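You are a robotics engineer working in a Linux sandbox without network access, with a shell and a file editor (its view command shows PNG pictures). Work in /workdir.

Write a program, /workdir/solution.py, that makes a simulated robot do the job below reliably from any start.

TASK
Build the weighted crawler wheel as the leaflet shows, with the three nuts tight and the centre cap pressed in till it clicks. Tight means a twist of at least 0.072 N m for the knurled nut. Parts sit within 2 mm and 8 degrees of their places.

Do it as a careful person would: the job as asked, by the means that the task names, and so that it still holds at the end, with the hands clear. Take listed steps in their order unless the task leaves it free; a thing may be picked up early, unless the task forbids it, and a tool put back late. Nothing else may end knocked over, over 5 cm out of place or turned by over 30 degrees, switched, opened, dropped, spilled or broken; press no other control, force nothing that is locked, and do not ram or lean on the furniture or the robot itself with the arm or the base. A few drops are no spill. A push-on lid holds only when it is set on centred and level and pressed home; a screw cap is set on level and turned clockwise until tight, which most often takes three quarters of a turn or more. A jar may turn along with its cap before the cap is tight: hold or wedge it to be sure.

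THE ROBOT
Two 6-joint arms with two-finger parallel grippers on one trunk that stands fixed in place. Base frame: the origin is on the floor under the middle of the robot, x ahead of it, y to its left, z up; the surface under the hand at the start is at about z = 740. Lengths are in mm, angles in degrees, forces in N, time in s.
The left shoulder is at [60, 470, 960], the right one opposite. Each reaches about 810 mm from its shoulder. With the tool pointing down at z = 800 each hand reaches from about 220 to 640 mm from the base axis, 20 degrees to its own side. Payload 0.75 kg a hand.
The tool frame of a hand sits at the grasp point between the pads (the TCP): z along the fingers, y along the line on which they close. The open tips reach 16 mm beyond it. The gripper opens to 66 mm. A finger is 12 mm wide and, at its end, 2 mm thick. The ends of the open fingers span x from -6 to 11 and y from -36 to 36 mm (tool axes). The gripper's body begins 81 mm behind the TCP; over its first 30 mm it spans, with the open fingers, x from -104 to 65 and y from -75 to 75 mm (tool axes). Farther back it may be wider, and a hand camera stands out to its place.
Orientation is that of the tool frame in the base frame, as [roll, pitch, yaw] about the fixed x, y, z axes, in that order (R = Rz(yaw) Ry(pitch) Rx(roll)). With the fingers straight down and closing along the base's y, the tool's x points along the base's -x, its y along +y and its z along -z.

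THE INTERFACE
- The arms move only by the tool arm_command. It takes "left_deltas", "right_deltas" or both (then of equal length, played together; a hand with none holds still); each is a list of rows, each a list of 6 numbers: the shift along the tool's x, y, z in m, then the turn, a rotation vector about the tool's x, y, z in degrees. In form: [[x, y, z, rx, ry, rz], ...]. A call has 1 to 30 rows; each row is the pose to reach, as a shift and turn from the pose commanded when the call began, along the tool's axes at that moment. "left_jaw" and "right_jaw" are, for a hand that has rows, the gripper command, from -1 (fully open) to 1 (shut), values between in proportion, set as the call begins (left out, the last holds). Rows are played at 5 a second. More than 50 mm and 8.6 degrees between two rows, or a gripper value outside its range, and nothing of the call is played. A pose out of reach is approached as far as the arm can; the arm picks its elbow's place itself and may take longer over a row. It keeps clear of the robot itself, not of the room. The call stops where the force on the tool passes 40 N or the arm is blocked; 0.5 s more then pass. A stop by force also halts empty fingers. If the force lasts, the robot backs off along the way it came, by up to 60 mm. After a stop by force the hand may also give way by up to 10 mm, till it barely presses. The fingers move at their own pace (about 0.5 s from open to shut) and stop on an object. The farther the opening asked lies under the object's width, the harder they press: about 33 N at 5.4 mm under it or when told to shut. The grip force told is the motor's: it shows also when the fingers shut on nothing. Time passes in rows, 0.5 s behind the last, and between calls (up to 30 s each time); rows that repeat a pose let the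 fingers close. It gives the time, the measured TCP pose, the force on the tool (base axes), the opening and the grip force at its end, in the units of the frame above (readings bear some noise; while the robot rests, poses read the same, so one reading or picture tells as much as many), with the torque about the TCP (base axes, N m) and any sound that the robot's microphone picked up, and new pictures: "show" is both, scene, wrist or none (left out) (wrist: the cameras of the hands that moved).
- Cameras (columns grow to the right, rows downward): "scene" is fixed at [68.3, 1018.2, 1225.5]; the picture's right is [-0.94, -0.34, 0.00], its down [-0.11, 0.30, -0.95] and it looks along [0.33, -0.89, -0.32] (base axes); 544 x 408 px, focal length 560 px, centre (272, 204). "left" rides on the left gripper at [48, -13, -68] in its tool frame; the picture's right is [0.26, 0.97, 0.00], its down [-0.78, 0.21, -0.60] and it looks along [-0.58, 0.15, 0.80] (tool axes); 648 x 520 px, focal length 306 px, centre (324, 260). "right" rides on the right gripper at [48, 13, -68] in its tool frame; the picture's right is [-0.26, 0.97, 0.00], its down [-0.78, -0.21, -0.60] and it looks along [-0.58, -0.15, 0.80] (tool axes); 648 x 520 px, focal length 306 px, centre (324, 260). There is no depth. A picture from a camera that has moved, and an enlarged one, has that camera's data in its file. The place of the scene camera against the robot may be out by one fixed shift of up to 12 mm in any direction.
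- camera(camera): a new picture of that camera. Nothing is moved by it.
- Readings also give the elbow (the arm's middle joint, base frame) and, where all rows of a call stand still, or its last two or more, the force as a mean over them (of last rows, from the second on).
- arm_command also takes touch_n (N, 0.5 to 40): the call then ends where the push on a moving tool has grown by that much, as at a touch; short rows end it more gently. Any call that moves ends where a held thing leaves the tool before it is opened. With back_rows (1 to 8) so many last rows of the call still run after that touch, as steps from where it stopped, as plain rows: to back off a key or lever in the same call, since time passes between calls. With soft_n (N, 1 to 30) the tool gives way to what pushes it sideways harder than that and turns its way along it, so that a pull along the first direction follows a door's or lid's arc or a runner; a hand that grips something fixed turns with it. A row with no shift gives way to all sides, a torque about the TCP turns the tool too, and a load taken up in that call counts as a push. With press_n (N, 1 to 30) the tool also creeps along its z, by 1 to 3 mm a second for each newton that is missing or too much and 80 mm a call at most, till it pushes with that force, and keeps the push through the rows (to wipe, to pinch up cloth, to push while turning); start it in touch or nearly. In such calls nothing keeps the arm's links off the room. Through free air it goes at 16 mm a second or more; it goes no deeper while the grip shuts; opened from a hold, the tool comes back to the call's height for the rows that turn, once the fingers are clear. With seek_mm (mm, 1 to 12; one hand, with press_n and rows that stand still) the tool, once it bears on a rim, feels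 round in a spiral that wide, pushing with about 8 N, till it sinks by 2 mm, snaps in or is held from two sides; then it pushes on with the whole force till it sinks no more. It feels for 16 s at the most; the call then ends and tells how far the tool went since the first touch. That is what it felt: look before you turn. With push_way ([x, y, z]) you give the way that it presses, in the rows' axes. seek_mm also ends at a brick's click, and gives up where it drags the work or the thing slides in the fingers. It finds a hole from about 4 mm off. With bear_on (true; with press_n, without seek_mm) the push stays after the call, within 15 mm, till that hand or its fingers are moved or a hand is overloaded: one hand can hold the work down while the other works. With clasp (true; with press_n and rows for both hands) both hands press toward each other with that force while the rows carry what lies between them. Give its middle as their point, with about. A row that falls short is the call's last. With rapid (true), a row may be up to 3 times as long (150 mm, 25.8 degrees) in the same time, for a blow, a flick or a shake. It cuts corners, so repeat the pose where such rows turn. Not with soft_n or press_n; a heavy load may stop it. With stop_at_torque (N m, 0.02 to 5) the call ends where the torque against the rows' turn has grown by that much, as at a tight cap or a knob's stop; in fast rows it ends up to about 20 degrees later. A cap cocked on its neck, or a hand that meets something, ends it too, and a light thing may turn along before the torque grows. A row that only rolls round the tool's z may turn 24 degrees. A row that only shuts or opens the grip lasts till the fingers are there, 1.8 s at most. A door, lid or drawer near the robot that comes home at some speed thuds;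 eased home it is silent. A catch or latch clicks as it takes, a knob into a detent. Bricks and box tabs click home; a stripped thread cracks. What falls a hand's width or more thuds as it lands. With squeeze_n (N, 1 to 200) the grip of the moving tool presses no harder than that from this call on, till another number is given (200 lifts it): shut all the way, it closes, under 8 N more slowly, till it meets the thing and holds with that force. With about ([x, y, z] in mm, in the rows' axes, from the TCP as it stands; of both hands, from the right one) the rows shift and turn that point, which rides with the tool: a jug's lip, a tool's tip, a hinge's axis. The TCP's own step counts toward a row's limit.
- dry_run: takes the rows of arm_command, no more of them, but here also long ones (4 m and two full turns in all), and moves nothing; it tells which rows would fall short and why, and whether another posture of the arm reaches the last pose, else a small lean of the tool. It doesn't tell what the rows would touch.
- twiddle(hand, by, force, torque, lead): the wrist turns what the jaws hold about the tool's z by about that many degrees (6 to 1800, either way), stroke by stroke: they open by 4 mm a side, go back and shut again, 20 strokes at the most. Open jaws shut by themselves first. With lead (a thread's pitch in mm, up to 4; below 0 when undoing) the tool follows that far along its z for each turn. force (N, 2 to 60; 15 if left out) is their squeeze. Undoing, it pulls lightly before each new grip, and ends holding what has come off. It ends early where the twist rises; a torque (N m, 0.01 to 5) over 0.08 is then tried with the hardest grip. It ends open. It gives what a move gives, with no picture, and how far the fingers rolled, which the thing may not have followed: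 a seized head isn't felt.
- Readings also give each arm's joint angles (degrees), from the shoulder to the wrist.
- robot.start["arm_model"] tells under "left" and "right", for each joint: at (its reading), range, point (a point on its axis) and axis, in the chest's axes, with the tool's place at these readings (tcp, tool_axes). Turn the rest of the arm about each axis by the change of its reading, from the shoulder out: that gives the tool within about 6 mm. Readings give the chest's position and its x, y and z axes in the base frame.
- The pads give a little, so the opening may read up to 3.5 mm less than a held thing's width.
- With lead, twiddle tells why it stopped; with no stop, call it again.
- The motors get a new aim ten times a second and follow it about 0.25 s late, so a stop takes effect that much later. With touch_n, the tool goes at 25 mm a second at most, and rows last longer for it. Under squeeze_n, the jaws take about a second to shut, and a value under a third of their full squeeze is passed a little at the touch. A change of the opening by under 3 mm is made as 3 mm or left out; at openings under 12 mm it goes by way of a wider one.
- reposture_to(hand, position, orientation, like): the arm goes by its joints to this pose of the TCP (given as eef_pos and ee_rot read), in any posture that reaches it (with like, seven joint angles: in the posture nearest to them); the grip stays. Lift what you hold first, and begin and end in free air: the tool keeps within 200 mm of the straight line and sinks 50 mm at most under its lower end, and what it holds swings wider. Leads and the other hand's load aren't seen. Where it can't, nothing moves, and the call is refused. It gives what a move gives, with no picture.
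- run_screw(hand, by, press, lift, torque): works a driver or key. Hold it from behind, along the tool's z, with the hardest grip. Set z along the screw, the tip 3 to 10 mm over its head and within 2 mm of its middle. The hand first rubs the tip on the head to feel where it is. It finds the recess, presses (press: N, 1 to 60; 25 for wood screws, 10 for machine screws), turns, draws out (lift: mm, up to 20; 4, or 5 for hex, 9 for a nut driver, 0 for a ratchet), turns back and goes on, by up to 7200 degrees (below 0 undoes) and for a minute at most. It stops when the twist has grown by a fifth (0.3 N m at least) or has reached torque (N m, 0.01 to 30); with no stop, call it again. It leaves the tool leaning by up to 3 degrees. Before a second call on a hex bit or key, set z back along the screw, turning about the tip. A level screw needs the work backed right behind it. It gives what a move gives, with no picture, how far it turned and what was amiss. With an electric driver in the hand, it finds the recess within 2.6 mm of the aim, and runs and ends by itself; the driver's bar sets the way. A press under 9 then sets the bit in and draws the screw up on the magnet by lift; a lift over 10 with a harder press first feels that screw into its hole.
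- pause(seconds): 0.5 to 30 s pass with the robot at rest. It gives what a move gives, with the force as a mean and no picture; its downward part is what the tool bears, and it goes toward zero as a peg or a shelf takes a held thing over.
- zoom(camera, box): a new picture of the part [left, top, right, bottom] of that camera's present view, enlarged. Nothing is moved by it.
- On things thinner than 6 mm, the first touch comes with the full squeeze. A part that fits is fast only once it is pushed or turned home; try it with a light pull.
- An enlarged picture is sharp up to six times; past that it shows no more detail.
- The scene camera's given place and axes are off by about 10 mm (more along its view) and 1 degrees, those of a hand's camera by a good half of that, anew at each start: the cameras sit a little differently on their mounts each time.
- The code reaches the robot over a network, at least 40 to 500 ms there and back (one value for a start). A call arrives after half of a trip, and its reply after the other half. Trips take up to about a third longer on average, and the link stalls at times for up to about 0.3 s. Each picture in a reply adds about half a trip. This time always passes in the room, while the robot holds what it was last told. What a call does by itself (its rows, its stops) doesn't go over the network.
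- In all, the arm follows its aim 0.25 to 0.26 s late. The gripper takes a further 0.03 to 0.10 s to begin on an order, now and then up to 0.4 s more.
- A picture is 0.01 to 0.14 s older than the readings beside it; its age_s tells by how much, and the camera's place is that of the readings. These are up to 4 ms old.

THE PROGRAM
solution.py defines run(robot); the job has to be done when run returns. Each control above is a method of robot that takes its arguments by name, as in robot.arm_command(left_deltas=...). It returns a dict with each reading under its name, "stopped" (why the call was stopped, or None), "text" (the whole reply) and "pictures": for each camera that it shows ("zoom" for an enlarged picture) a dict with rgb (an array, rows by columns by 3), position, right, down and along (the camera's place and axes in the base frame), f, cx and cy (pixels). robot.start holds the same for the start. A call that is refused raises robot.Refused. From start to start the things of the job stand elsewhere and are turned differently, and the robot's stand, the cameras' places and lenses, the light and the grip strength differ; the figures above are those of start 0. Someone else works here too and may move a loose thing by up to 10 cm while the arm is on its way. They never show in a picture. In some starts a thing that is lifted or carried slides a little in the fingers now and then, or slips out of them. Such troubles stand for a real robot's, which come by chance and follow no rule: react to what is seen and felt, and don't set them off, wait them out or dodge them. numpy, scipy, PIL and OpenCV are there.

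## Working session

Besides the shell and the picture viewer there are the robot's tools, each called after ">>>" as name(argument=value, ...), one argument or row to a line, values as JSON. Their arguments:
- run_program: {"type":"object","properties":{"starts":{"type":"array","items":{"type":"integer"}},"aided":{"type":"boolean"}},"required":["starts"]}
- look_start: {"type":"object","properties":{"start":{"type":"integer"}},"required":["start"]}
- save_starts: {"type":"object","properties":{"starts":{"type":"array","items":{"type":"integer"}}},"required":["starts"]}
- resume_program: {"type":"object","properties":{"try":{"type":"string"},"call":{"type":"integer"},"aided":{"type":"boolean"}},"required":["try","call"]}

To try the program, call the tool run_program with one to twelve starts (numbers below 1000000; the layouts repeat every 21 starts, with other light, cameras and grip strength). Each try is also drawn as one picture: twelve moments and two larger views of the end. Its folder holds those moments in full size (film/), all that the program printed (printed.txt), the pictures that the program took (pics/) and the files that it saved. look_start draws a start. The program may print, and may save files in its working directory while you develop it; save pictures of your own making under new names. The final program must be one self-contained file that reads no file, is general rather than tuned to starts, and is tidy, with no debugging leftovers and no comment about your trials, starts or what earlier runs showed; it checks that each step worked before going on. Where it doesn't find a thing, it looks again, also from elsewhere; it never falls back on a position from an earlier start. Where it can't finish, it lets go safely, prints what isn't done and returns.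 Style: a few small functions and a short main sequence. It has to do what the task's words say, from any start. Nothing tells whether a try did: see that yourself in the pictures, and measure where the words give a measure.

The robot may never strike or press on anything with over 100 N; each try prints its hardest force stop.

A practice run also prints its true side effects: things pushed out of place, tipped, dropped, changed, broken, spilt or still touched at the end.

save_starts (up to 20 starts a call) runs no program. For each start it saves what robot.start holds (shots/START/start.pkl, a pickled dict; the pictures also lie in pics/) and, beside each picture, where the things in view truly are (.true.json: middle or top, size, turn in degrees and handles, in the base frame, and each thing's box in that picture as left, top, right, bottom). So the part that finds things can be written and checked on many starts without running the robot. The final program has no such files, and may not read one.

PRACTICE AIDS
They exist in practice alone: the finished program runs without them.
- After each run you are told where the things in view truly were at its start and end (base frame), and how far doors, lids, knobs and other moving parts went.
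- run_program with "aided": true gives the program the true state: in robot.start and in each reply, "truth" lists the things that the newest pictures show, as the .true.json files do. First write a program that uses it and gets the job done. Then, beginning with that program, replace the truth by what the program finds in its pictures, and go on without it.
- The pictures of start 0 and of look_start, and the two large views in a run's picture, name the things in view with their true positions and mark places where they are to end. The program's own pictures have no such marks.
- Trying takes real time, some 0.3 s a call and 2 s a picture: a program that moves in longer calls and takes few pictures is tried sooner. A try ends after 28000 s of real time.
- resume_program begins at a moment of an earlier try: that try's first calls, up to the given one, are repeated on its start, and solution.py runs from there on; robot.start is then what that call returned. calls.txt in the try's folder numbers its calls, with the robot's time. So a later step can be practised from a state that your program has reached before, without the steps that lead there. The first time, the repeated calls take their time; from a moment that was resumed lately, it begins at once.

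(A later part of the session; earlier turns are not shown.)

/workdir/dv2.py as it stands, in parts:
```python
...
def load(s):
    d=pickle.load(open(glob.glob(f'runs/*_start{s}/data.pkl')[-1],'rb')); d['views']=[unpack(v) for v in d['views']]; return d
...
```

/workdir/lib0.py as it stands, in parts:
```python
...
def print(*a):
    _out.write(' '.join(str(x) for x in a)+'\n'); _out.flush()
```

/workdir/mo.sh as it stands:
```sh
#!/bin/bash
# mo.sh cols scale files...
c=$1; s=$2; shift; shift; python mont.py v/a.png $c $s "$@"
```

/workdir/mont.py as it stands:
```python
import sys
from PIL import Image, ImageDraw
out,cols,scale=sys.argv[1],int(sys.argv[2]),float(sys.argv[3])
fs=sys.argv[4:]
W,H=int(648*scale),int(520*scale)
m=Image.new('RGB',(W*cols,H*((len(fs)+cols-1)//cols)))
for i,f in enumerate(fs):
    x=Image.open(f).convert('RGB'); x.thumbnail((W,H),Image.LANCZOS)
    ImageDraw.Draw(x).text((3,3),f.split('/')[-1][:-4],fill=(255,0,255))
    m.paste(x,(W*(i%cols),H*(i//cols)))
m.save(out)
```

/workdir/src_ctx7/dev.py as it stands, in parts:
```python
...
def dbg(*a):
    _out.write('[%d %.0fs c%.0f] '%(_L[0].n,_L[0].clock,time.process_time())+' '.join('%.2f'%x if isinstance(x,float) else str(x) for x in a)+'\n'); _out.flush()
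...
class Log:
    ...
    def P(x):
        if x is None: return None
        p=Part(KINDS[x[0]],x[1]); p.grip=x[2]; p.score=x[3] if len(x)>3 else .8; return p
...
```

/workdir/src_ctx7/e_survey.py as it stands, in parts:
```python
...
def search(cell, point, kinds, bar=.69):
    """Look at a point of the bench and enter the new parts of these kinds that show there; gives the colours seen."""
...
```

```bash
cd /workdir; lg(){ grep '^\[' runs/035_start$1/dbg.txt | awk -v a=$2 -v b=$3 '{n=substr($1,2)+0} n>=a && n<=b' | grep -vE 'descend|wheel 7 0.[6-9]|rms' | sed 's/stopped in row//; s/; the commanded.*//' | cut -c1-175; }; echo == 133; lg 133 100 135; echo == 135; lg 135 528 560; echo == 136; lg 136 328 350; echo == 142; lg 142 470 484;  lg 142 525 560
```

```text
== 133
[100 148s c19]    observe hex hub left 0.36 -0.36 [694.93 396.5  758.93] [-3.21  0.41  3.93] 77.14 T [619.0, -56.0, 753.0] d459 tilt 0 yaw 180.0
[101 148s c20]    observe knurled nut left 0.48 -0.48 [566.67 -90.76 744.4 ] [-12.    11.06  -4.1 ] 96.63 T [462.0, -283.0, 752.0] d219 tilt 0 yaw 71.0
[102 151s c20] ==== checkpoint s2 151.10
[102 151s c21] grip for barrel right -26.49 direct True tilt 30.00 [39.44 59.25 54.34  3.86 38.43 -5.87]
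[105 160s c21]    observe barrel right 0.94 0.94 [563.8  -32.87 765.9 ] [-0.11  0.24  0.4 ] 0.01 T [558.0, -36.0, 765.0] d7 tilt 0 yaw -77.0
[105 160s c21] grip for barrel right -29.39 direct True tilt 30.00 [39.45 59.23 54.31  3.88 38.49 -5.91]
[109 168s c21]    shut 54.50
[110 170s c21]    # arm_command  6 (right hand): the held thing left the tool
[110 170s c21] !!!! TROUBLE the right arm was stopped ( 6 (right hand): the held thing left the tool
[114 175s c21]    wheel 30 0.93 [578.38 -53.22 740.14] 0.05 [ 14.22 -21.32   0.14] [-0.02  0.05 11.05]
[114 175s c22] grip for barrel right -28.57 direct True tilt 29.95 [ 34.4   59.05  55.49  18.11  40.25 147.12]
[117 184s c22]    observe barrel right 0.77 0.77 [579.52 -52.24 767.46] [1.12 0.97 1.82] 0.36 T [573.0, -56.0, 765.0] d8 tilt 0 yaw -79.0
[117 184s c22] grip for barrel right -32.20 direct True tilt 30.00 [ 34.43  59.18  54.86  17.89  40.65 147.44]
[120 190s c22]    shut 54.50
[121 193s c22] put [335.   0. 740.] 0.00 [49.21 42.94 88.8  43.4  39.34 92.12]
[123 195s c22]    grip 0.77 54.10 [-6.04 -0.01 29.15] [-1.27  0.08  2.54] [ 1.67  0.26 -3.57]
[124 199s c22]    down [ 2.56  1.24 -0.64]
[125 200s c22]    opened 61.10
[129 210s c22] barrel right 95 0.77 [337.61   0.1  739.43] 0.34
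[132 222s c23] barrel right 95 0.93 [335.66   1.14 738.37] 0.02
== 135
[530 1142s c52] ==== checkpoint s15 1141.80
[530 1142s c52] grip for knurled nut right -29.77 direct True tilt 0.00 [ 30.25  45.69  76.68   1.74  56.31 -12.92]
[535 1155s c53]    observe knurled nut right 0.61 -0.61 [ 485.26 -206.48  755.91] [-13.03   9.21   4.73] 79.43 T [531.0, -297.0, 752.0] d101 tilt 0 yaw -67.0
[535 1155s c53] grip for knurled nut right -36.29 direct True tilt 0.00 [ 29.73  44.9   78.27   1.74  55.51 106.56]
[537 1161s c53]    observe knurled nut right 0.34 -0.34 [ 505.91 -208.6   762.64] [ 7.61  7.09 11.47] 86.36 T [531.0, -297.0, 752.0] d93 tilt 0 yaw -67.0
[537 1161s c53] !!!! TROUBLE the knurled nut is not where it was Traceback (most recent call last):
[540 1170s c54]    wheel 30 0.84 [334.06   9.55 738.07] 0.26 [ 2.36  1.6  -1.94] [0.2  0.16 0.02]
[540 1170s c54] grip for knurled nut right -36.34 direct True tilt 0.00 [ -2.43  32.88 101.9    1.74  43.79 104.45]
[544 1182s c54]    observe knurled nut right 0.90 0.90 [ 490.13 -486.54  750.01] [ 2.94 -1.95 -2.76] 2.75 T [494.0, -481.0, 752.0] d7 tilt 0 yaw -84.0
[544 1182s c54] grip for knurled nut right -39.56 direct True tilt 0.00 [ -2.63  33.52 101.35   1.74  43.7  119.3 ]
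[547 1189s c54]    shut 11.80
[548 1191s c54]    seat 6.92 6.92
[552 1210s c55]    grip 0.75 11.80 [ 4.05 -0.04 19.36] [ 1.04  0.01 -0.75] [ 0.41  1.1  -0.01]
[554 1213s c55]    over [ 1.07 -0.15 55.18]
[555 1215s c55]    peck [ 0.22 -0.06 50.17] [-4.1, -6.8, 0.9]
[558 1221s c55]    opened 17.80
== 136
[329 659s c40]    sits bead ring 0.86 0.27 740.17 0.66 T [334.0, 0.0, 783.0] d3 tilt 0 yaw -32.0
[329 659s c40]    SITS bead ring True
[330 661s c40] ==== checkpoint s13 660.60
[330 661s c40] grip for knurled nut right 235.41 direct False tilt 4.17 [34.04 59.46 50.04 -0.77 68.22 36.69]
[332 665s c41]    observe knurled nut right 0.56 -0.56 [ 526.24 -136.72  753.3 ] [-10.88   1.76   4.79] 88.07 T [557.0, -78.0, 745.0] d67 tilt 0 yaw -142.0
[332 665s c41] grip for knurled nut right 235.28 direct False tilt 4.17 [34.04 59.46 50.04 -0.77 68.22 36.69]
[334 668s c42]    observe knurled nut right 0.59 -0.59 [ 520.8  -136.51  756.44] [-16.33   1.97   7.92] 88.15 T [557.0, -78.0, 745.0] d70 tilt 0 yaw -142.0
[334 668s c42] !!!! TROUBLE the knurled nut is not where it was Traceback (most recent call last):
[337 677s c43]    wheel 30 0.75 [334.28   2.53 738.45] 0.35 [ 0.14 -0.07 -1.73] [ 0.52 -0.14  0.04]
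[337 677s c43] grip for knurled nut right 70.92 direct False tilt 25.00 [ 31.74  59.64  54.19  23.63  50.28 127.35]
[340 687s c44]    observe knurled nut right 0.45 0.85 [558.7  -73.3  746.18] [ 0.98 -0.93  0.69] 4.89 T [557.0, -78.0, 745.0] d5 tilt 0 yaw -142.0
[340 687s c44] grip for knurled nut right 66.32 direct False tilt 25.00 [ 31.68  59.47  54.4   23.45  50.05 127.98]
[344 696s c44]    shut 11.70
[345 699s c44] put [476. -96. 740.] 0.00 [31.51 50.88 72.41 32.05 53.75 91.28]
[347 702s c44]    grip 0.88 11.70 [ 1.37  0.02 19.26] [-0.14  0.05  0.82] [-0.76  0.1  -0.63]
[348 705s c44]    down [ 0.46  1.48 -0.52]
[349 707s c44]    opened 19.50
[350 710s c44] grip for knurled nut right -38.88 direct True tilt 0.00 [ 40.4   55.91  57.49   1.79  67.73 117.5 ]
== 142
[470 960s c51]    press 7 10.10 [325.6  -15.74 787.68]
[471 962s c51]    press 10 11.50 [325.58 -15.83 787.51]
[472 965s c51]    press 13 15.00 [325.67 -15.87 787.28]
[473 965s c51]    TRUTH ([333.0, 15.0, 765.0], -31.0, 0, [(791.0, 310)])
[476 979s c51]    # arm_command  27 (left hand): the held thing left the tool
[479 987s c51] !!!! TROUBLE the left arm was stopped ( 27 (left hand): the held thing left the tool
[484 1000s c52]    wheel 30 0.86 [332.6   10.94 740.22] 0.35 [-3.51  2.03  0.22] [ 0.43 -0.03  7.44]
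[484 1000s c53] hold 65.47 39 14.93 right -160 [  42.75   43.35  112.78  128.25   56.44 -160.15] 72.00 -89.44 r 23.97
[526 1123s c56]    TIGHT
[527 1123s c56]    TRUTH ([329.0, 18.0, 765.0], -26.0, 0, [(791.0, 297)])
[530 1131s c56] ==== checkpoint s15 1131.00
[530 1131s c56] grip for knurled nut right -31.03 direct True tilt 0.00 [ 19.02  30.29 107.21   4.19  41.21 108.78]
[536 1148s c56]    observe knurled nut right 0.73 0.73 [ 443.28 -328.34  754.49] [0.94 1.82 1.71] 14.61 T [445.0, -321.0, 752.0] d8 tilt 0 yaw 33.0
[536 1148s c57] grip for knurled nut right -39.55 direct True tilt 0.00 [ 19.22  30.24 106.84   4.19  41.64 110.14]
[539 1154s c57]    shut 0.00
[539 1154s c57] !!!! TROUBLE the knurled nut is not in the fingers Traceback (most recent call last):
[542 1158s c57]    observe knurled nut right 0.25 -0.25 [ 435.12 -294.93  752.51] [-8.06 33.41  0.01] 96.83 T [524.0, -290.0, 752.0] d89 tilt 0 yaw 18.0
[545 1166s c57]    wheel 30 0.83 [330.6   12.38 740.08] 0.54 [-1.11  0.5   0.02] [0.32 0.07 0.01]
[545 1166s c58] grip for knurled nut right -41.11 direct True tilt 0.00 [37.11 49.19 69.64  4.2  60.07 -7.1 ]
[548 1175s c58]    observe knurled nut right 0.71 0.71 [ 477.32 -149.83  755.73] [ 0.82 -0.99  4.21] 10.82 T [476.0, -141.0, 752.0] d10 tilt 0 yaw 36.0
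[548 1175s c58] grip for knurled nut right -43.33 direct True tilt 0.00 [36.98 48.76 69.61  4.2  60.55 -7.43]
[551 1180s c58]    shut 11.70
[552 1183s c58]    seat 7.06 7.06
[555 1193s c58]    grip 0.76 11.70 [ 3.94  0.72 18.33] [ 1.13  0.68 -0.36] [-0.25 -4.36 -0.03]
[557 1196s c59]    over [-0.15  0.84 53.15]
[558 1198s c59]    peck [-0.48 -2.2  52.9 ] [-2.9, -4.9, 3.0]
[559 1201s c59]    peck [-0.31 -1.64 52.62] [1.4, 1.9, 3.2]
[560 1203s c59]    peck [ 0.87 -0.33 52.6 ] [-3.8, -8.5, 2.4]
```

```bash
cd /workdir; ls runs/035_start130/o_0485* runs/035_start130/o_0494* runs/035_start130/o_0500* runs/035_start142/o_0536* runs/035_start142/o_0548* runs/035_start130/o_0330*; ./mo.sh 3 0.6 runs/035_start130/o_0485* runs/035_start130/o_0494* runs/035_start130/o_0500* runs/035_start142/o_0536* runs/035_start142/o_0548* $(ls runs/035_start130/o_0330* | head -1)
```

```text
runs/035_start130/o_0330_081.jpg
runs/035_start130/o_0330_082.jpg
runs/035_start130/o_0485_130.jpg
runs/035_start130/o_0494_131.jpg
runs/035_start130/o_0500_133.jpg
runs/035_start142/o_0536_115.jpg
runs/035_start142/o_0548_118.jpg
```

View /workdir/v/a.png

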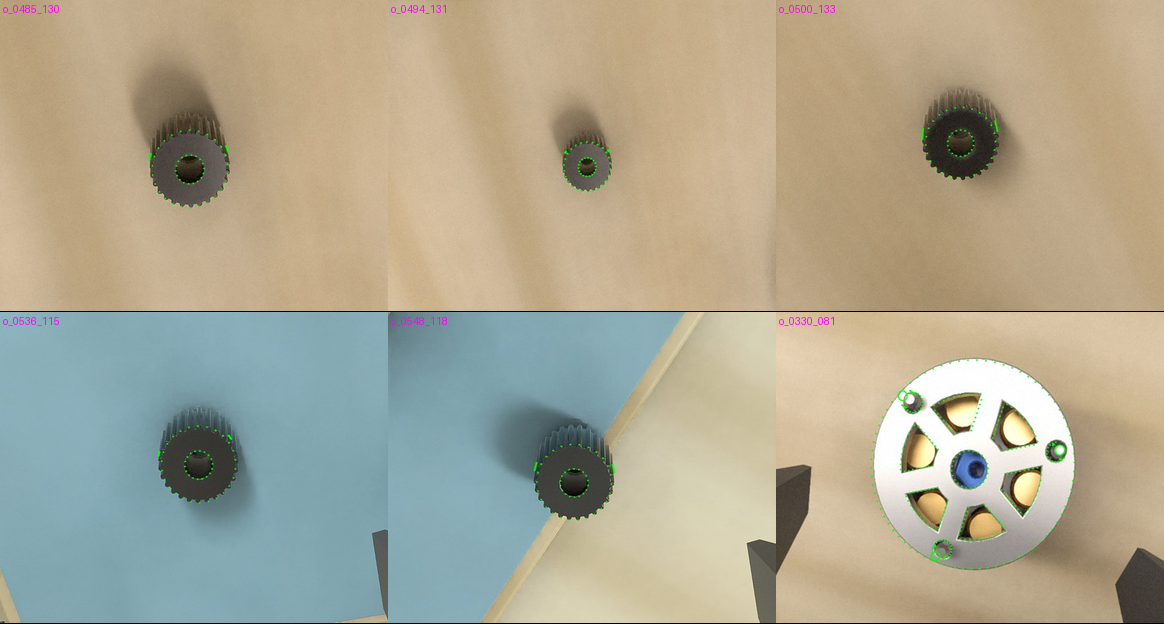

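```bash
cd /workdir; cat > q26.py <<'E'
import re,sys,glob,numpy as np
from collections import defaultdict
Z=defaultdict(list); D=defaultdict(list); P=defaultdict(list)
for d in sorted(glob.glob('runs/035_start*')+glob.glob('runs/030_start*')):
    L=[l for l in open(d+'/dbg.txt') if l.startswith('[')]
    last=None;kind=None;n=0
    for l in L:
        m=re.search(r'observe (.*?) (left|right) (\S+) (\S+) \[(.*?)\] \[.*?\] (\S+) T \[(.*?)\]',l)
        if m and float(m.group(4))>0: last=(m.group(1),np.array(m.group(5).split(),float)[2]-float(m.group(7).split(',')[2])-.4)
        if ' shut ' in l and last: Z[last[0]].append(last[1]); kind=last[0]; last=None; n=0
        if ' peck ' in l: n+=1
        if ' opened ' in l and n: P[kind].append(n); n=0
        m=re.search(r' deep \[(.*?)\]',l)
        if m: D[kind].append(np.array(m.group(1).split(),float))
np.set_printoptions(precision=1,suppress=True,linewidth=200)
for k,v in Z.items(): print(k,len(v),np.percentile(v,[0,5,25,50,75,95,100]),'pecks',np.bincount(P[k]) if P[k] else '')
for k,v in D.items(): v=np.array(v); print(k,'deep z',np.percentile(v[:,2],[0,25,50,75,100]),'xy',np.percentile(np.hypot(v[:,0],v[:,1]),[50,90,100]))
E
python q26.py
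```

```text
barrel 26 [-0.4 -0.1  0.3  0.6  0.9  1.9  2.1] pecks 
hex hub 36 [-2.8 -2.4 -1.1 -0.4  0.3  1.1  1.7] pecks [ 0 21  3]
brass slug 210 [-2.9 -1.7 -0.9 -0.3  0.3  1.6  3.1] pecks [  0 128   9   1   1   0   1]
spoked face 32 [-2.7 -2.4 -1.3 -0.6  0.4  1.   1.4] pecks [ 0 21  1]
tyre 31 [-5.3 -3.7 -2.6 -2.  -1.6 -0.9 -0.6] pecks [ 0 19  0  0  0  0  0  3]
bead ring 22 [-1.9 -1.6 -0.9 -0.1  0.5  0.9  1. ] pecks [ 0 21  1]
knurled nut 99 [-16.1  -2.1  -0.4   0.1   1.    4.1   5.9] pecks [ 0 42  7  8  2  1]
centre cap 39 [-3.1 -1.5 -0.8 -0.2  0.4  1.1  1.9] pecks [ 0 14  2]
hex hub deep z [15.9 17.2 18.  18.5 21.5] xy [1.  2.  2.8]
brass slug deep z [12.8 14.3 14.8 15.7 17.9] xy [1.2 2.3 3.1]
spoked face deep z [27.9 29.8 30.2 31.1 33. ] xy [0.8 1.5 2. ]
tyre deep z [15.2 15.7 16.3 16.7 18.8] xy [1.1 1.9 2.4]
bead ring deep z [40.1 42.1 42.7 43.1 43.9] xy [0.6 1.4 2.2]
```

```bash
cd /workdir; for d in runs/035_start* runs/030_start*; do grep '^\[' $d/dbg.txt | awk -v d=$d '/checkpoint s11/{f=1} /checkpoint s12/{f=0} f && /peck/{n++; s=s"\n"$0} f&&/grip 0|wheel 7|over/{s=s"\n"$0} END{if(n>2) print d s}' | cut -c1-150; done
```

```text
runs/035_start131
[356 699s c38]    grip 0.72 30.50 [  3.07 -44.55  42.49] [-1.05 -0.18 -0.19] [ 0.93  0.48 -0.38]
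[357 699s c38]    wheel 7 0.72 [335.65   4.53 740.9 ] 1.12 [-1.71  0.37 -0.45] [-0.69 -0.51  0.65]
[358 704s c38]    over [-0.81 -0.21 40.98]
[359 706s c38]    peck [-0.12  0.36 37.3 ] [2.4, 8.3, 3.4]
[360 709s c38]    peck [ 0.26  0.77 37.37] [1.0, 2.7, 2.5]
[361 712s c38]    peck [-0.46  0.19 37.5 ] [-0.9, -0.5, 2.2]
[362 715s c38]    peck [ 0.67  0.52 37.4 ] [2.5, 6.4, 2.9]
[363 718s c38]    peck [ 0.1   0.07 37.38] [-5.1, -11.8, 0.6]
[364 720s c38]    peck [ 0.36  0.34 38.79] [-8.1, -16.7, -0.6]
[367 724s c38]    grip 0.73 30.50 [  3.12 -44.61  42.44] [ 0.04 -0.06 -0.05] [ 0.07  0.01 -0.02]
[368 724s c39]    wheel 7 0.67 [336.46   8.53 739.4 ] 0.47 [ 0.81  4.   -1.5 ] [ 1.2   0.18 -2.36]
[369 728s c39]    over [-0.1  -0.51 40.54]
[370 730s c39]    peck [-0.16 -0.81 32.59] [-4.9, -11.8, -3.7]
[375 737s c39]    wheel 7 0.80 [334.46   7.79 741.07] 0.15 [-2.   -0.74  1.67] [-0.29  0.54  0.08]
runs/030_start113
[349 749s c32]    grip 0.75 30.20 [  2.94 -44.68  42.9 ] [-0.27 -0.38  0.47] [ 1.36 -0.02  0.16]
[351 753s c32]    over [-0.83 -1.75 41.6 ]
[352 756s c32]    peck [ 0.64  0.4  37.97] [-10.0, -19.5, -0.4]
[353 759s c32]    peck [ 0.41  0.11 37.85] [-8.1, -18.5, -0.5]
[354 762s c32]    peck [ 0.52 -0.06 37.36] [-5.4, -11.2, 1.0]
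[355 765s c32]    peck [ 0.34  1.15 37.87] [-9.2, -19.0, -2.2]
[356 768s c32]    peck [-0.06  0.37 37.59] [-8.5, -18.5, -0.7]
[357 771s c32]    peck [ 0.6   0.58 37.07] [5.0, 10.8, 4.7]
[360 775s c33]    grip 0.75 30.20 [  2.83 -44.74  42.86] [-0.1  -0.06 -0.04] [ 0.11 -0.13  0.02]
[362 779s c33]    over [-0.35  0.38 38.06]
[363 782s c33]    peck [ 0.43 -0.47 30.83] [0.9, 1.3, -3.8]
runs/030_start117
[326 623s c31]    grip 0.66 30.40 [  1.91 -44.52  41.43] [-1.1  -0.1  -0.91] [ 1.06 -1.66  1.41]
[328 627s c31]    over [-0.91  0.21 41.66]
[329 629s c31]    peck [ 0.12  1.25 38.92] [4.7, 7.3, 3.8]
[330 632s c31]    peck [-0.17  0.78 38.23] [-5.4, -9.0, 0.8]
[331 635s c31]    peck [-0.75  0.37 37.92] [7.1, 15.0, 5.2]
[332 638s c31]    peck [-0.26  1.14 37.92] [-0.5, 1.0, 2.4]
[333 640s c31]    peck [-0.93  0.86 37.52] [6.8, 14.8, 2.9]
[334 643s c32]    peck [-0.37 -0.94 37.7 ] [-2.4, -5.3, 2.2]
[337 647s c32]    grip 0.76 30.40 [  1.94 -45.08  41.36] [ 0.03 -0.56 -0.07] [ 0.73 -0.06  0.99]
[339 651s c32]    over [-0.74 -1.23 40.67]
[340 654s c32]    peck [ 0.17 -0.65 32.88] [-6.2, -12.1, -3.2]
```

```bash
cd /workdir; cat ed.py; cat runs/035_start*/dbg.txt runs/030_start*/dbg.txt | grep '^\[' | grep -E ' sits ' | sed -E 's/.*sits ([a-z ]+) ([0-9.]+) ([0-9.]+) ([0-9.]+) .*/\1 \4/' | python -c "
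import sys,numpy as np,collections
D=collections.defaultdict(list)
for l in sys.stdin:
    p=l.split()
    try: D[' '.join(p[:-1])].append(float(p[-1]))
    except: pass
for k,v in D.items(): print(k,len(v),np.round(np.sort(v)[[0,1,len(v)//2,-3,-2,-1]],1))"; grep -n "dbg\|show(" src/[a-i]_*.py | cut -c1-110
```

```text
def sub(f,a,b,n=1):
    s=open('src/'+f).read()
    assert s.count(a)>=1,(f,a)
    open('src/'+f,'w').write(s.replace(a,b) if n==0 else s.replace(a,b,n))
def between(f,a,b,new):
    s=open('src/'+f).read(); i=s.index(a); j=s.index(b,i) if b else len(s)
    open('src/'+f,'w').write(s[:i]+new+s[j:])
hex hub 24 [739.4 739.5 740.4 741.1 741.2 741.4]
brass slug 140 [739.2 739.2 740.6 741.5 741.6 741.7]
spoked face 22 [739.1 739.4 740.6 741.2 741.4 746.4]
tyre 22 [739.5 739.8 740.7 741.4 742.  742. ]
bead ring 22 [739.4 739.5 740.3 741.  741.2 741.3]
knurled nut 126 [738.6 738.7 740.3 741.7 741.8 742.6]
centre cap 16 [739.5 739.5 740.5 741.  741.2 741.3]
src/d_cell.py:176:        dbg('      descend', miss)
src/d_cell.py:220:    dbg('   rms', misfit(x)[24:].std(), cell.places[-1])
src/d_cell.py:232:            dbg('barrel', arm.side, width, score, origin(seen), lean(seen))
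src/e_survey.py:155:    dbg('   observe', part.kind.name, arm.side, first, score if score > bar else -abs(scor
src/f_handle.py:61:    dbg('grip for', kind.name, arm.side, cost, 'direct', kind.direct[number], 'tilt', lean(
src/f_handle.py:96:    dbg('   grip', score, arm.opening, origin(grip), origin(grip) - origin(part.grip), rotv
src/f_handle.py:121:    dbg('   shut', arm.opening)
src/f_handle.py:133:    dbg('   opened', arm.opening)
src/f_handle.py:168:    dbg('put', origin(pose), lean(pose), arm.joints(pose @ inv(part.grip)))
src/f_handle.py:172:    dbg('   down', origin(arm.pose @ part.grip) - origin(pose))
src/g_build.py:42:    dbg('   wheel', reach, score, origin(T), lean(T), origin(T) - origin(cell.barrel.pose), 
src/g_build.py:77:    dbg('   seat', room[np.argmin(cost + 1000 * (slack(q) < -1))], room.max())
src/g_build.py:105:    dbg('   over', offset(cell, arm, seat))
src/g_build.py:110:        dbg('   peck', off, arm.robot.last[arm.side + '_ft_force'])
src/g_build.py:125:                dbg('   deep', offset(cell, arm, seat))
src/g_build.py:137:    dbg('   sits', kind.name, score, miss, cell.barrel.pose[2, 3], lean(cell.barrel.pose), 
src/g_build.py:149:                dbg('   SITS', kind.name, True)
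src/h_nuts.py:33:        dbg('   stroke', step, stopped, turned, arm.opening, origin(inv(cell.barrel.pose @ sh
src/h_nuts.py:83:    dbg('hold', heading(carry(cell.barrel.pose, [stud])[0] - origin(cell.barrel.pose)), len(p
src/h_nuts.py:99:        check_wheel(cell, arm); dbg('   TRUTH', wheel_truth())
src/h_nuts.py:108:        dbg('   press', force, reading, origin(arm.pose @ shift(TIP)))
src/h_nuts.py:121:        sight_wheel(cell, arm, 7); dbg('   TRUTH', wheel_truth())
src/h_nuts.py:141:        dbg('   TIGHT'); sight_wheel(cell, arm, 7); dbg('   TRUTH', wheel_truth())
src/h_nuts.py:153:            dbg('   click', force, reply[arm.side + '_ft_force'], origin(arm.pose @ arm.load
src/i_main.py:20:        dbg('!!!! TROUBLE in insert', trouble)
src/i_main.py:44:            dbg('!!!! TROUBLE', trouble, traceback.format_exc())
```

View /workdir/runs/035_start136/film.png

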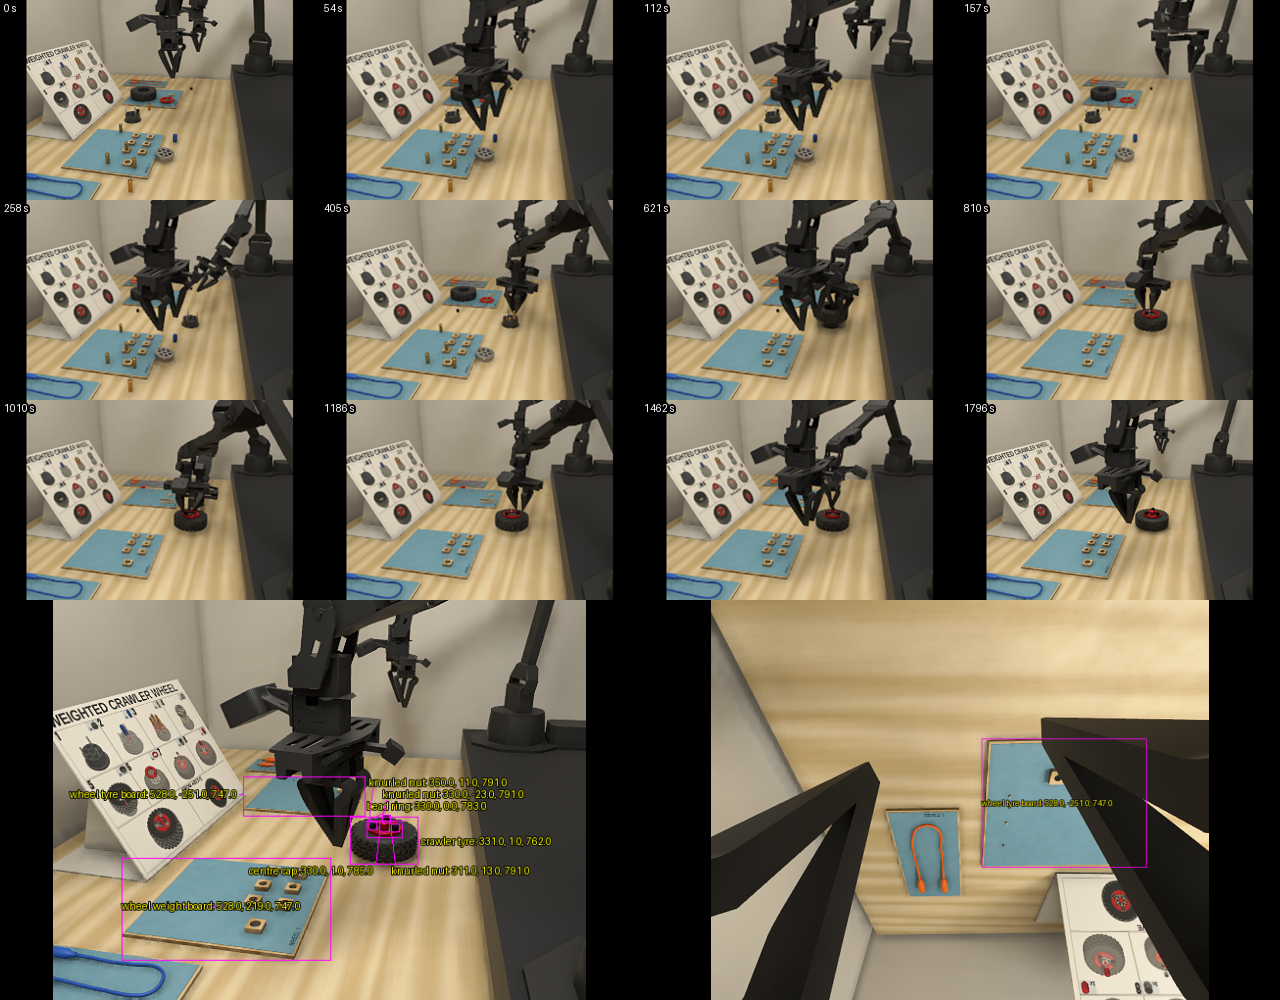

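```bash
cd /workdir; ls runs/035_start136/pics | tail -5; f=$(ls runs/035_start136/pics/*true* 2>/dev/null | tail -1); [ -n "$f" ] && python -c "
import json,sys
d=json.load(open('$f'))
for t in (d if isinstance(d,list) else d.get('things',d)):
    if 'nut' in str(t) or 'cap' in str(t): print(t)"; tail -5 runs/035_start136/calls.txt | cut -c1-200; du -sh runs; df -h . | tail -1
```

```text
796_zoom.png
797_zoom.json
797_zoom.png
805_zoom.json
805_zoom.png
738 1788.0 s arm_command
739 1789.5 s arm_command
740 1789.7 s zoom
741 1791.4 s pause
742 1795.7 s arm_command
4.3G	runs
/dev/vda        252G  6.0G   76G   8% /
```

```bash
cd /workdir; for f in runs/0[23]*_start*/dbg.txt; do grep '^\[' $f | grep -B2 -E '# arm_command.*(held thing left|thud)' | grep -v TROUBLE | sed 's/stopped in row//; s/; the commanded.*//' | cut -c1-110 | sed "s|^|$(dirname $f | cut -c6-) |"; done | head -70; echo; grep -h '^\[' runs/03[05]_start*/dbg.txt | grep -E 'TROUBLE' | sed -E 's/^\[[^]]*\] //; s/Traceback.*//; s/row [0-9]+/row/' | cut -c1-110 | sort | uniq -c | sort -rn
```

```text
021_start21 [352 688s c3]       look 0.58 0.81 wheel [ 0.03  2.16 -0.69] [ 0.32 -0.45 -0.22] nut [ 0.88  1.09 48.44]
021_start21 [352 688s c3]       truth [('wheel', [333.0, 7.0, 766.0], -65.0, 0), ('knurl', [314.0, 20.0, 793.0], 31.0, 0)]
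021_start21 [353 692s c3]    # arm_command  8 (left hand): the held thing left the tool
025_start21 [348 704s c3]    stroke 149.51 11.80 [1.08 0.24 0.63]  [351.17  -8.48 791.27]
025_start21 [350 715s c3]    stroke 149.58 11.80 [0.28 0.14 0.83]  [351.17  -8.48 791.27]
025_start21 [352 727s c3]    # arm_command  18 (left hand): the held thing left the tool
025_start21 --
025_start21 [441 997s c8]       descend [ 0.38  0.21 -0.92]
025_start21 [442 1002s c8]    stroke -0.70 11.80 [ 1.64  1.07 -0.42]  [319.74 -14.59 790.73]
025_start21 [444 1009s c8]    # arm_command  8 (left hand): the held thing left the tool
025_start21 --
025_start21 [462 1062s c9]    wheel 90 0.79 [ 0.23 -0.19  0.21] [ 0.18 -0.14  0.21]
025_start21 [463 1064s c9]       descend [1.33 0.46 0.12]
025_start21 [464 1069s c9]    # arm_command  12 (left hand): the held thing left the tool
030_start105 [674 1738s c54]    stroke 149.57 10.90 [-1.33  2.45 -1.74]  [338.89  40.87 789.78]
030_start105 [675 1740s c54]    lifted [-0.73  2.37 -0.54]
030_start105 [678 1749s c54]    # arm_command  7 (right hand): the held thing left the tool
030_start106 [465 999s c41]    stroke 148.69 10.00 [ 3.06  2.01 -2.86]  [351.34 -15.3  786.29]
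030_start106 [466 1001s c41]    lifted [3.13 0.59 0.57]
030_start106 [469 1007s c41]    # arm_command  5 (left hand): the held thing left the tool
030_start106 --
030_start106 [490 1061s c43]    wheel 8 0.71 [324.14  -4.7  739.66] 0.53 [ 1.47  0.19 -0.19] [ 0.69 -0.72 -0.55]
030_start106 [491 1064s c43]       descend [0.17 0.58 0.14]
030_start106 [493 1071s c43]    # arm_command  8 (left hand): the held thing left the tool
030_start106 --
030_start106 [539 1200s c47]    wheel 8 0.71 [319.6    5.94 739.84] 0.67 [0.35 0.77 1.58] [ 0.81 -0.59 -0.1 ]
030_start106 [540 1202s c47]       descend [ 0.39  1.02 -0.43]
030_start106 [542 1208s c47]    # arm_command  7 (left hand): the held thing left the tool
030_start106 --
030_start106 [564 1269s c49]    wheel 8 0.66 [317.9    7.38 739.83] 0.64 [0.68 1.62 0.06] [ 0.44  0.67 -0.96]
030_start106 [565 1272s c49]       descend [ 0.43 -0.    1.08]
030_start106 [567 1277s c49]    # arm_command  5 (right hand): the held thing left the tool
030_start106 --
030_start106 [594 1362s c51]    stroke -0.68 11.20 [-1.99 -3.79 -3.75]  [338.8  10.9 791.2]
030_start106 [595 1363s c51]    lifted [-2.05 -4.87  0.06]
030_start106 [598 1373s c51]    # arm_command  10 (right hand): the held thing left the tool
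030_start108 [474 1052s c41]    wheel 8 0.71 [334.59  -0.9  740.22] 0.49 [-0.3   2.31  1.02] [ 0.36  0.26 -0.58]
030_start108 [475 1054s c41]       descend [ 1.16  0.09 -0.32]
030_start108 [477 1058s c41]    # arm_command  3 (right hand): the held thing left the tool
030_start108 --
030_start108 [499 1121s c43]    wheel 8 0.65 [331.74  -4.13 740.31] 0.31 [1.48 2.03 0.52] [ 0.14 -0.24  0.07]
030_start108 [500 1123s c43]       descend [-0.78  0.37  0.81]
030_start108 [502 1128s c43]    # arm_command  4 (right hand): the held thing left the tool
030_start108 --
030_start108 [525 1191s c45]       descend [0.99 0.48 2.69]
030_start108 [526 1193s c45]       descend [ 0.23  0.42 -0.69]
030_start108 [528 1198s c45]    # arm_command  7 (right hand): the held thing left the tool
030_start108 --
030_start108 [549 1258s c47]    wheel 8 0.68 [325.53  -6.04 739.54] 0.15 [0.4  1.69 0.1 ] [-0.04 -0.18 -0.57]
030_start108 [550 1260s c47]       descend [ 1.41 -0.49 -0.04]
030_start108 [552 1266s c47]    # arm_command  9 (right hand): the held thing left the tool
030_start110 [233 450s c21]    shut 9.50
030_start110 [234 452s c22] put [488.  72. 740.] 0.00 [-42.96  49.53  67.1   -1.3   47.11   1.16]
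030_start110 [235 454s c22]    # arm_command  4 (left hand): the held thing left the tool
030_start117 [607 1336s c44]    stroke 149.49 11.00 [ 0.43  3.83 -1.03]  [337.35  32.95 789.07]
030_start117 [608 1337s c44]    lifted [-0.45  3.41 -2.08]
030_start117 [611 1350s c44]    # arm_command  20 (right hand): the held thing left the tool
030_start120 [113 171s c14]       descend [-0.72 -0.04 -1.09]
030_start120 [114 172s c14]    shut 54.30
030_start120 [115 175s c14]    # arm_command  8 (right hand): the held thing left the tool
030_start120 --
030_start120 [702 1576s c49]    press 12 12.30 [342.49  27.27 790.59]
030_start120 [703 1579s c49]    press 15 15.10 [342.8   27.39 790.48]
030_start120 [705 1584s c49]    # arm_command  8 (right hand): the held thing left the tool
030_start122 [440 940s c45]       descend [ 0.05  1.19 -0.42]
030_start122 [441 942s c45]    shut 31.70
030_start122 [442 945s c45]    # arm_command  7 (right hand): the held thing left the tool
030_start122 --
030_start122 [536 1190s c51]    stroke 149.68 11.00 [ 0.72  3.45 -0.49]  [341.25  20.06 792.35]
030_start122 [537 1191s c51]    lifted [-0.18  2.87 -1.78]

     43 !!!! TROUBLE a nut is not tight yet 
     12 !!!! TROUBLE there is no room to put the centre cap down 
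      6 !!!! TROUBLE there is no room to put the brass slug down 
      5 !!!! TROUBLE the wheel is not where it was 
      5 !!!! TROUBLE the knurled nut is not where it was 
      5 !!!! TROUBLE the brass slug could not be got into a good grip 
      5 !!!! TROUBLE in insert the wheel is not where it was
      4 !!!! TROUBLE the right arm was stopped (stopped in row (right hand): the held thing left the tool; the command
      4 !!!! TROUBLE the knurled nut could not be got into a good grip 
      2 !!!! TROUBLE the left arm was stopped (stopped in row (left hand): the held thing left the tool; the commanded
      2 !!!! TROUBLE the knurled nut is not in the fingers 
      1 !!!! TROUBLE the centre cap is not where it was 
      1 !!!! TROUBLE the brass slug is not where it was 
      1 !!!! TROUBLE no brass slug is to be seen 
```

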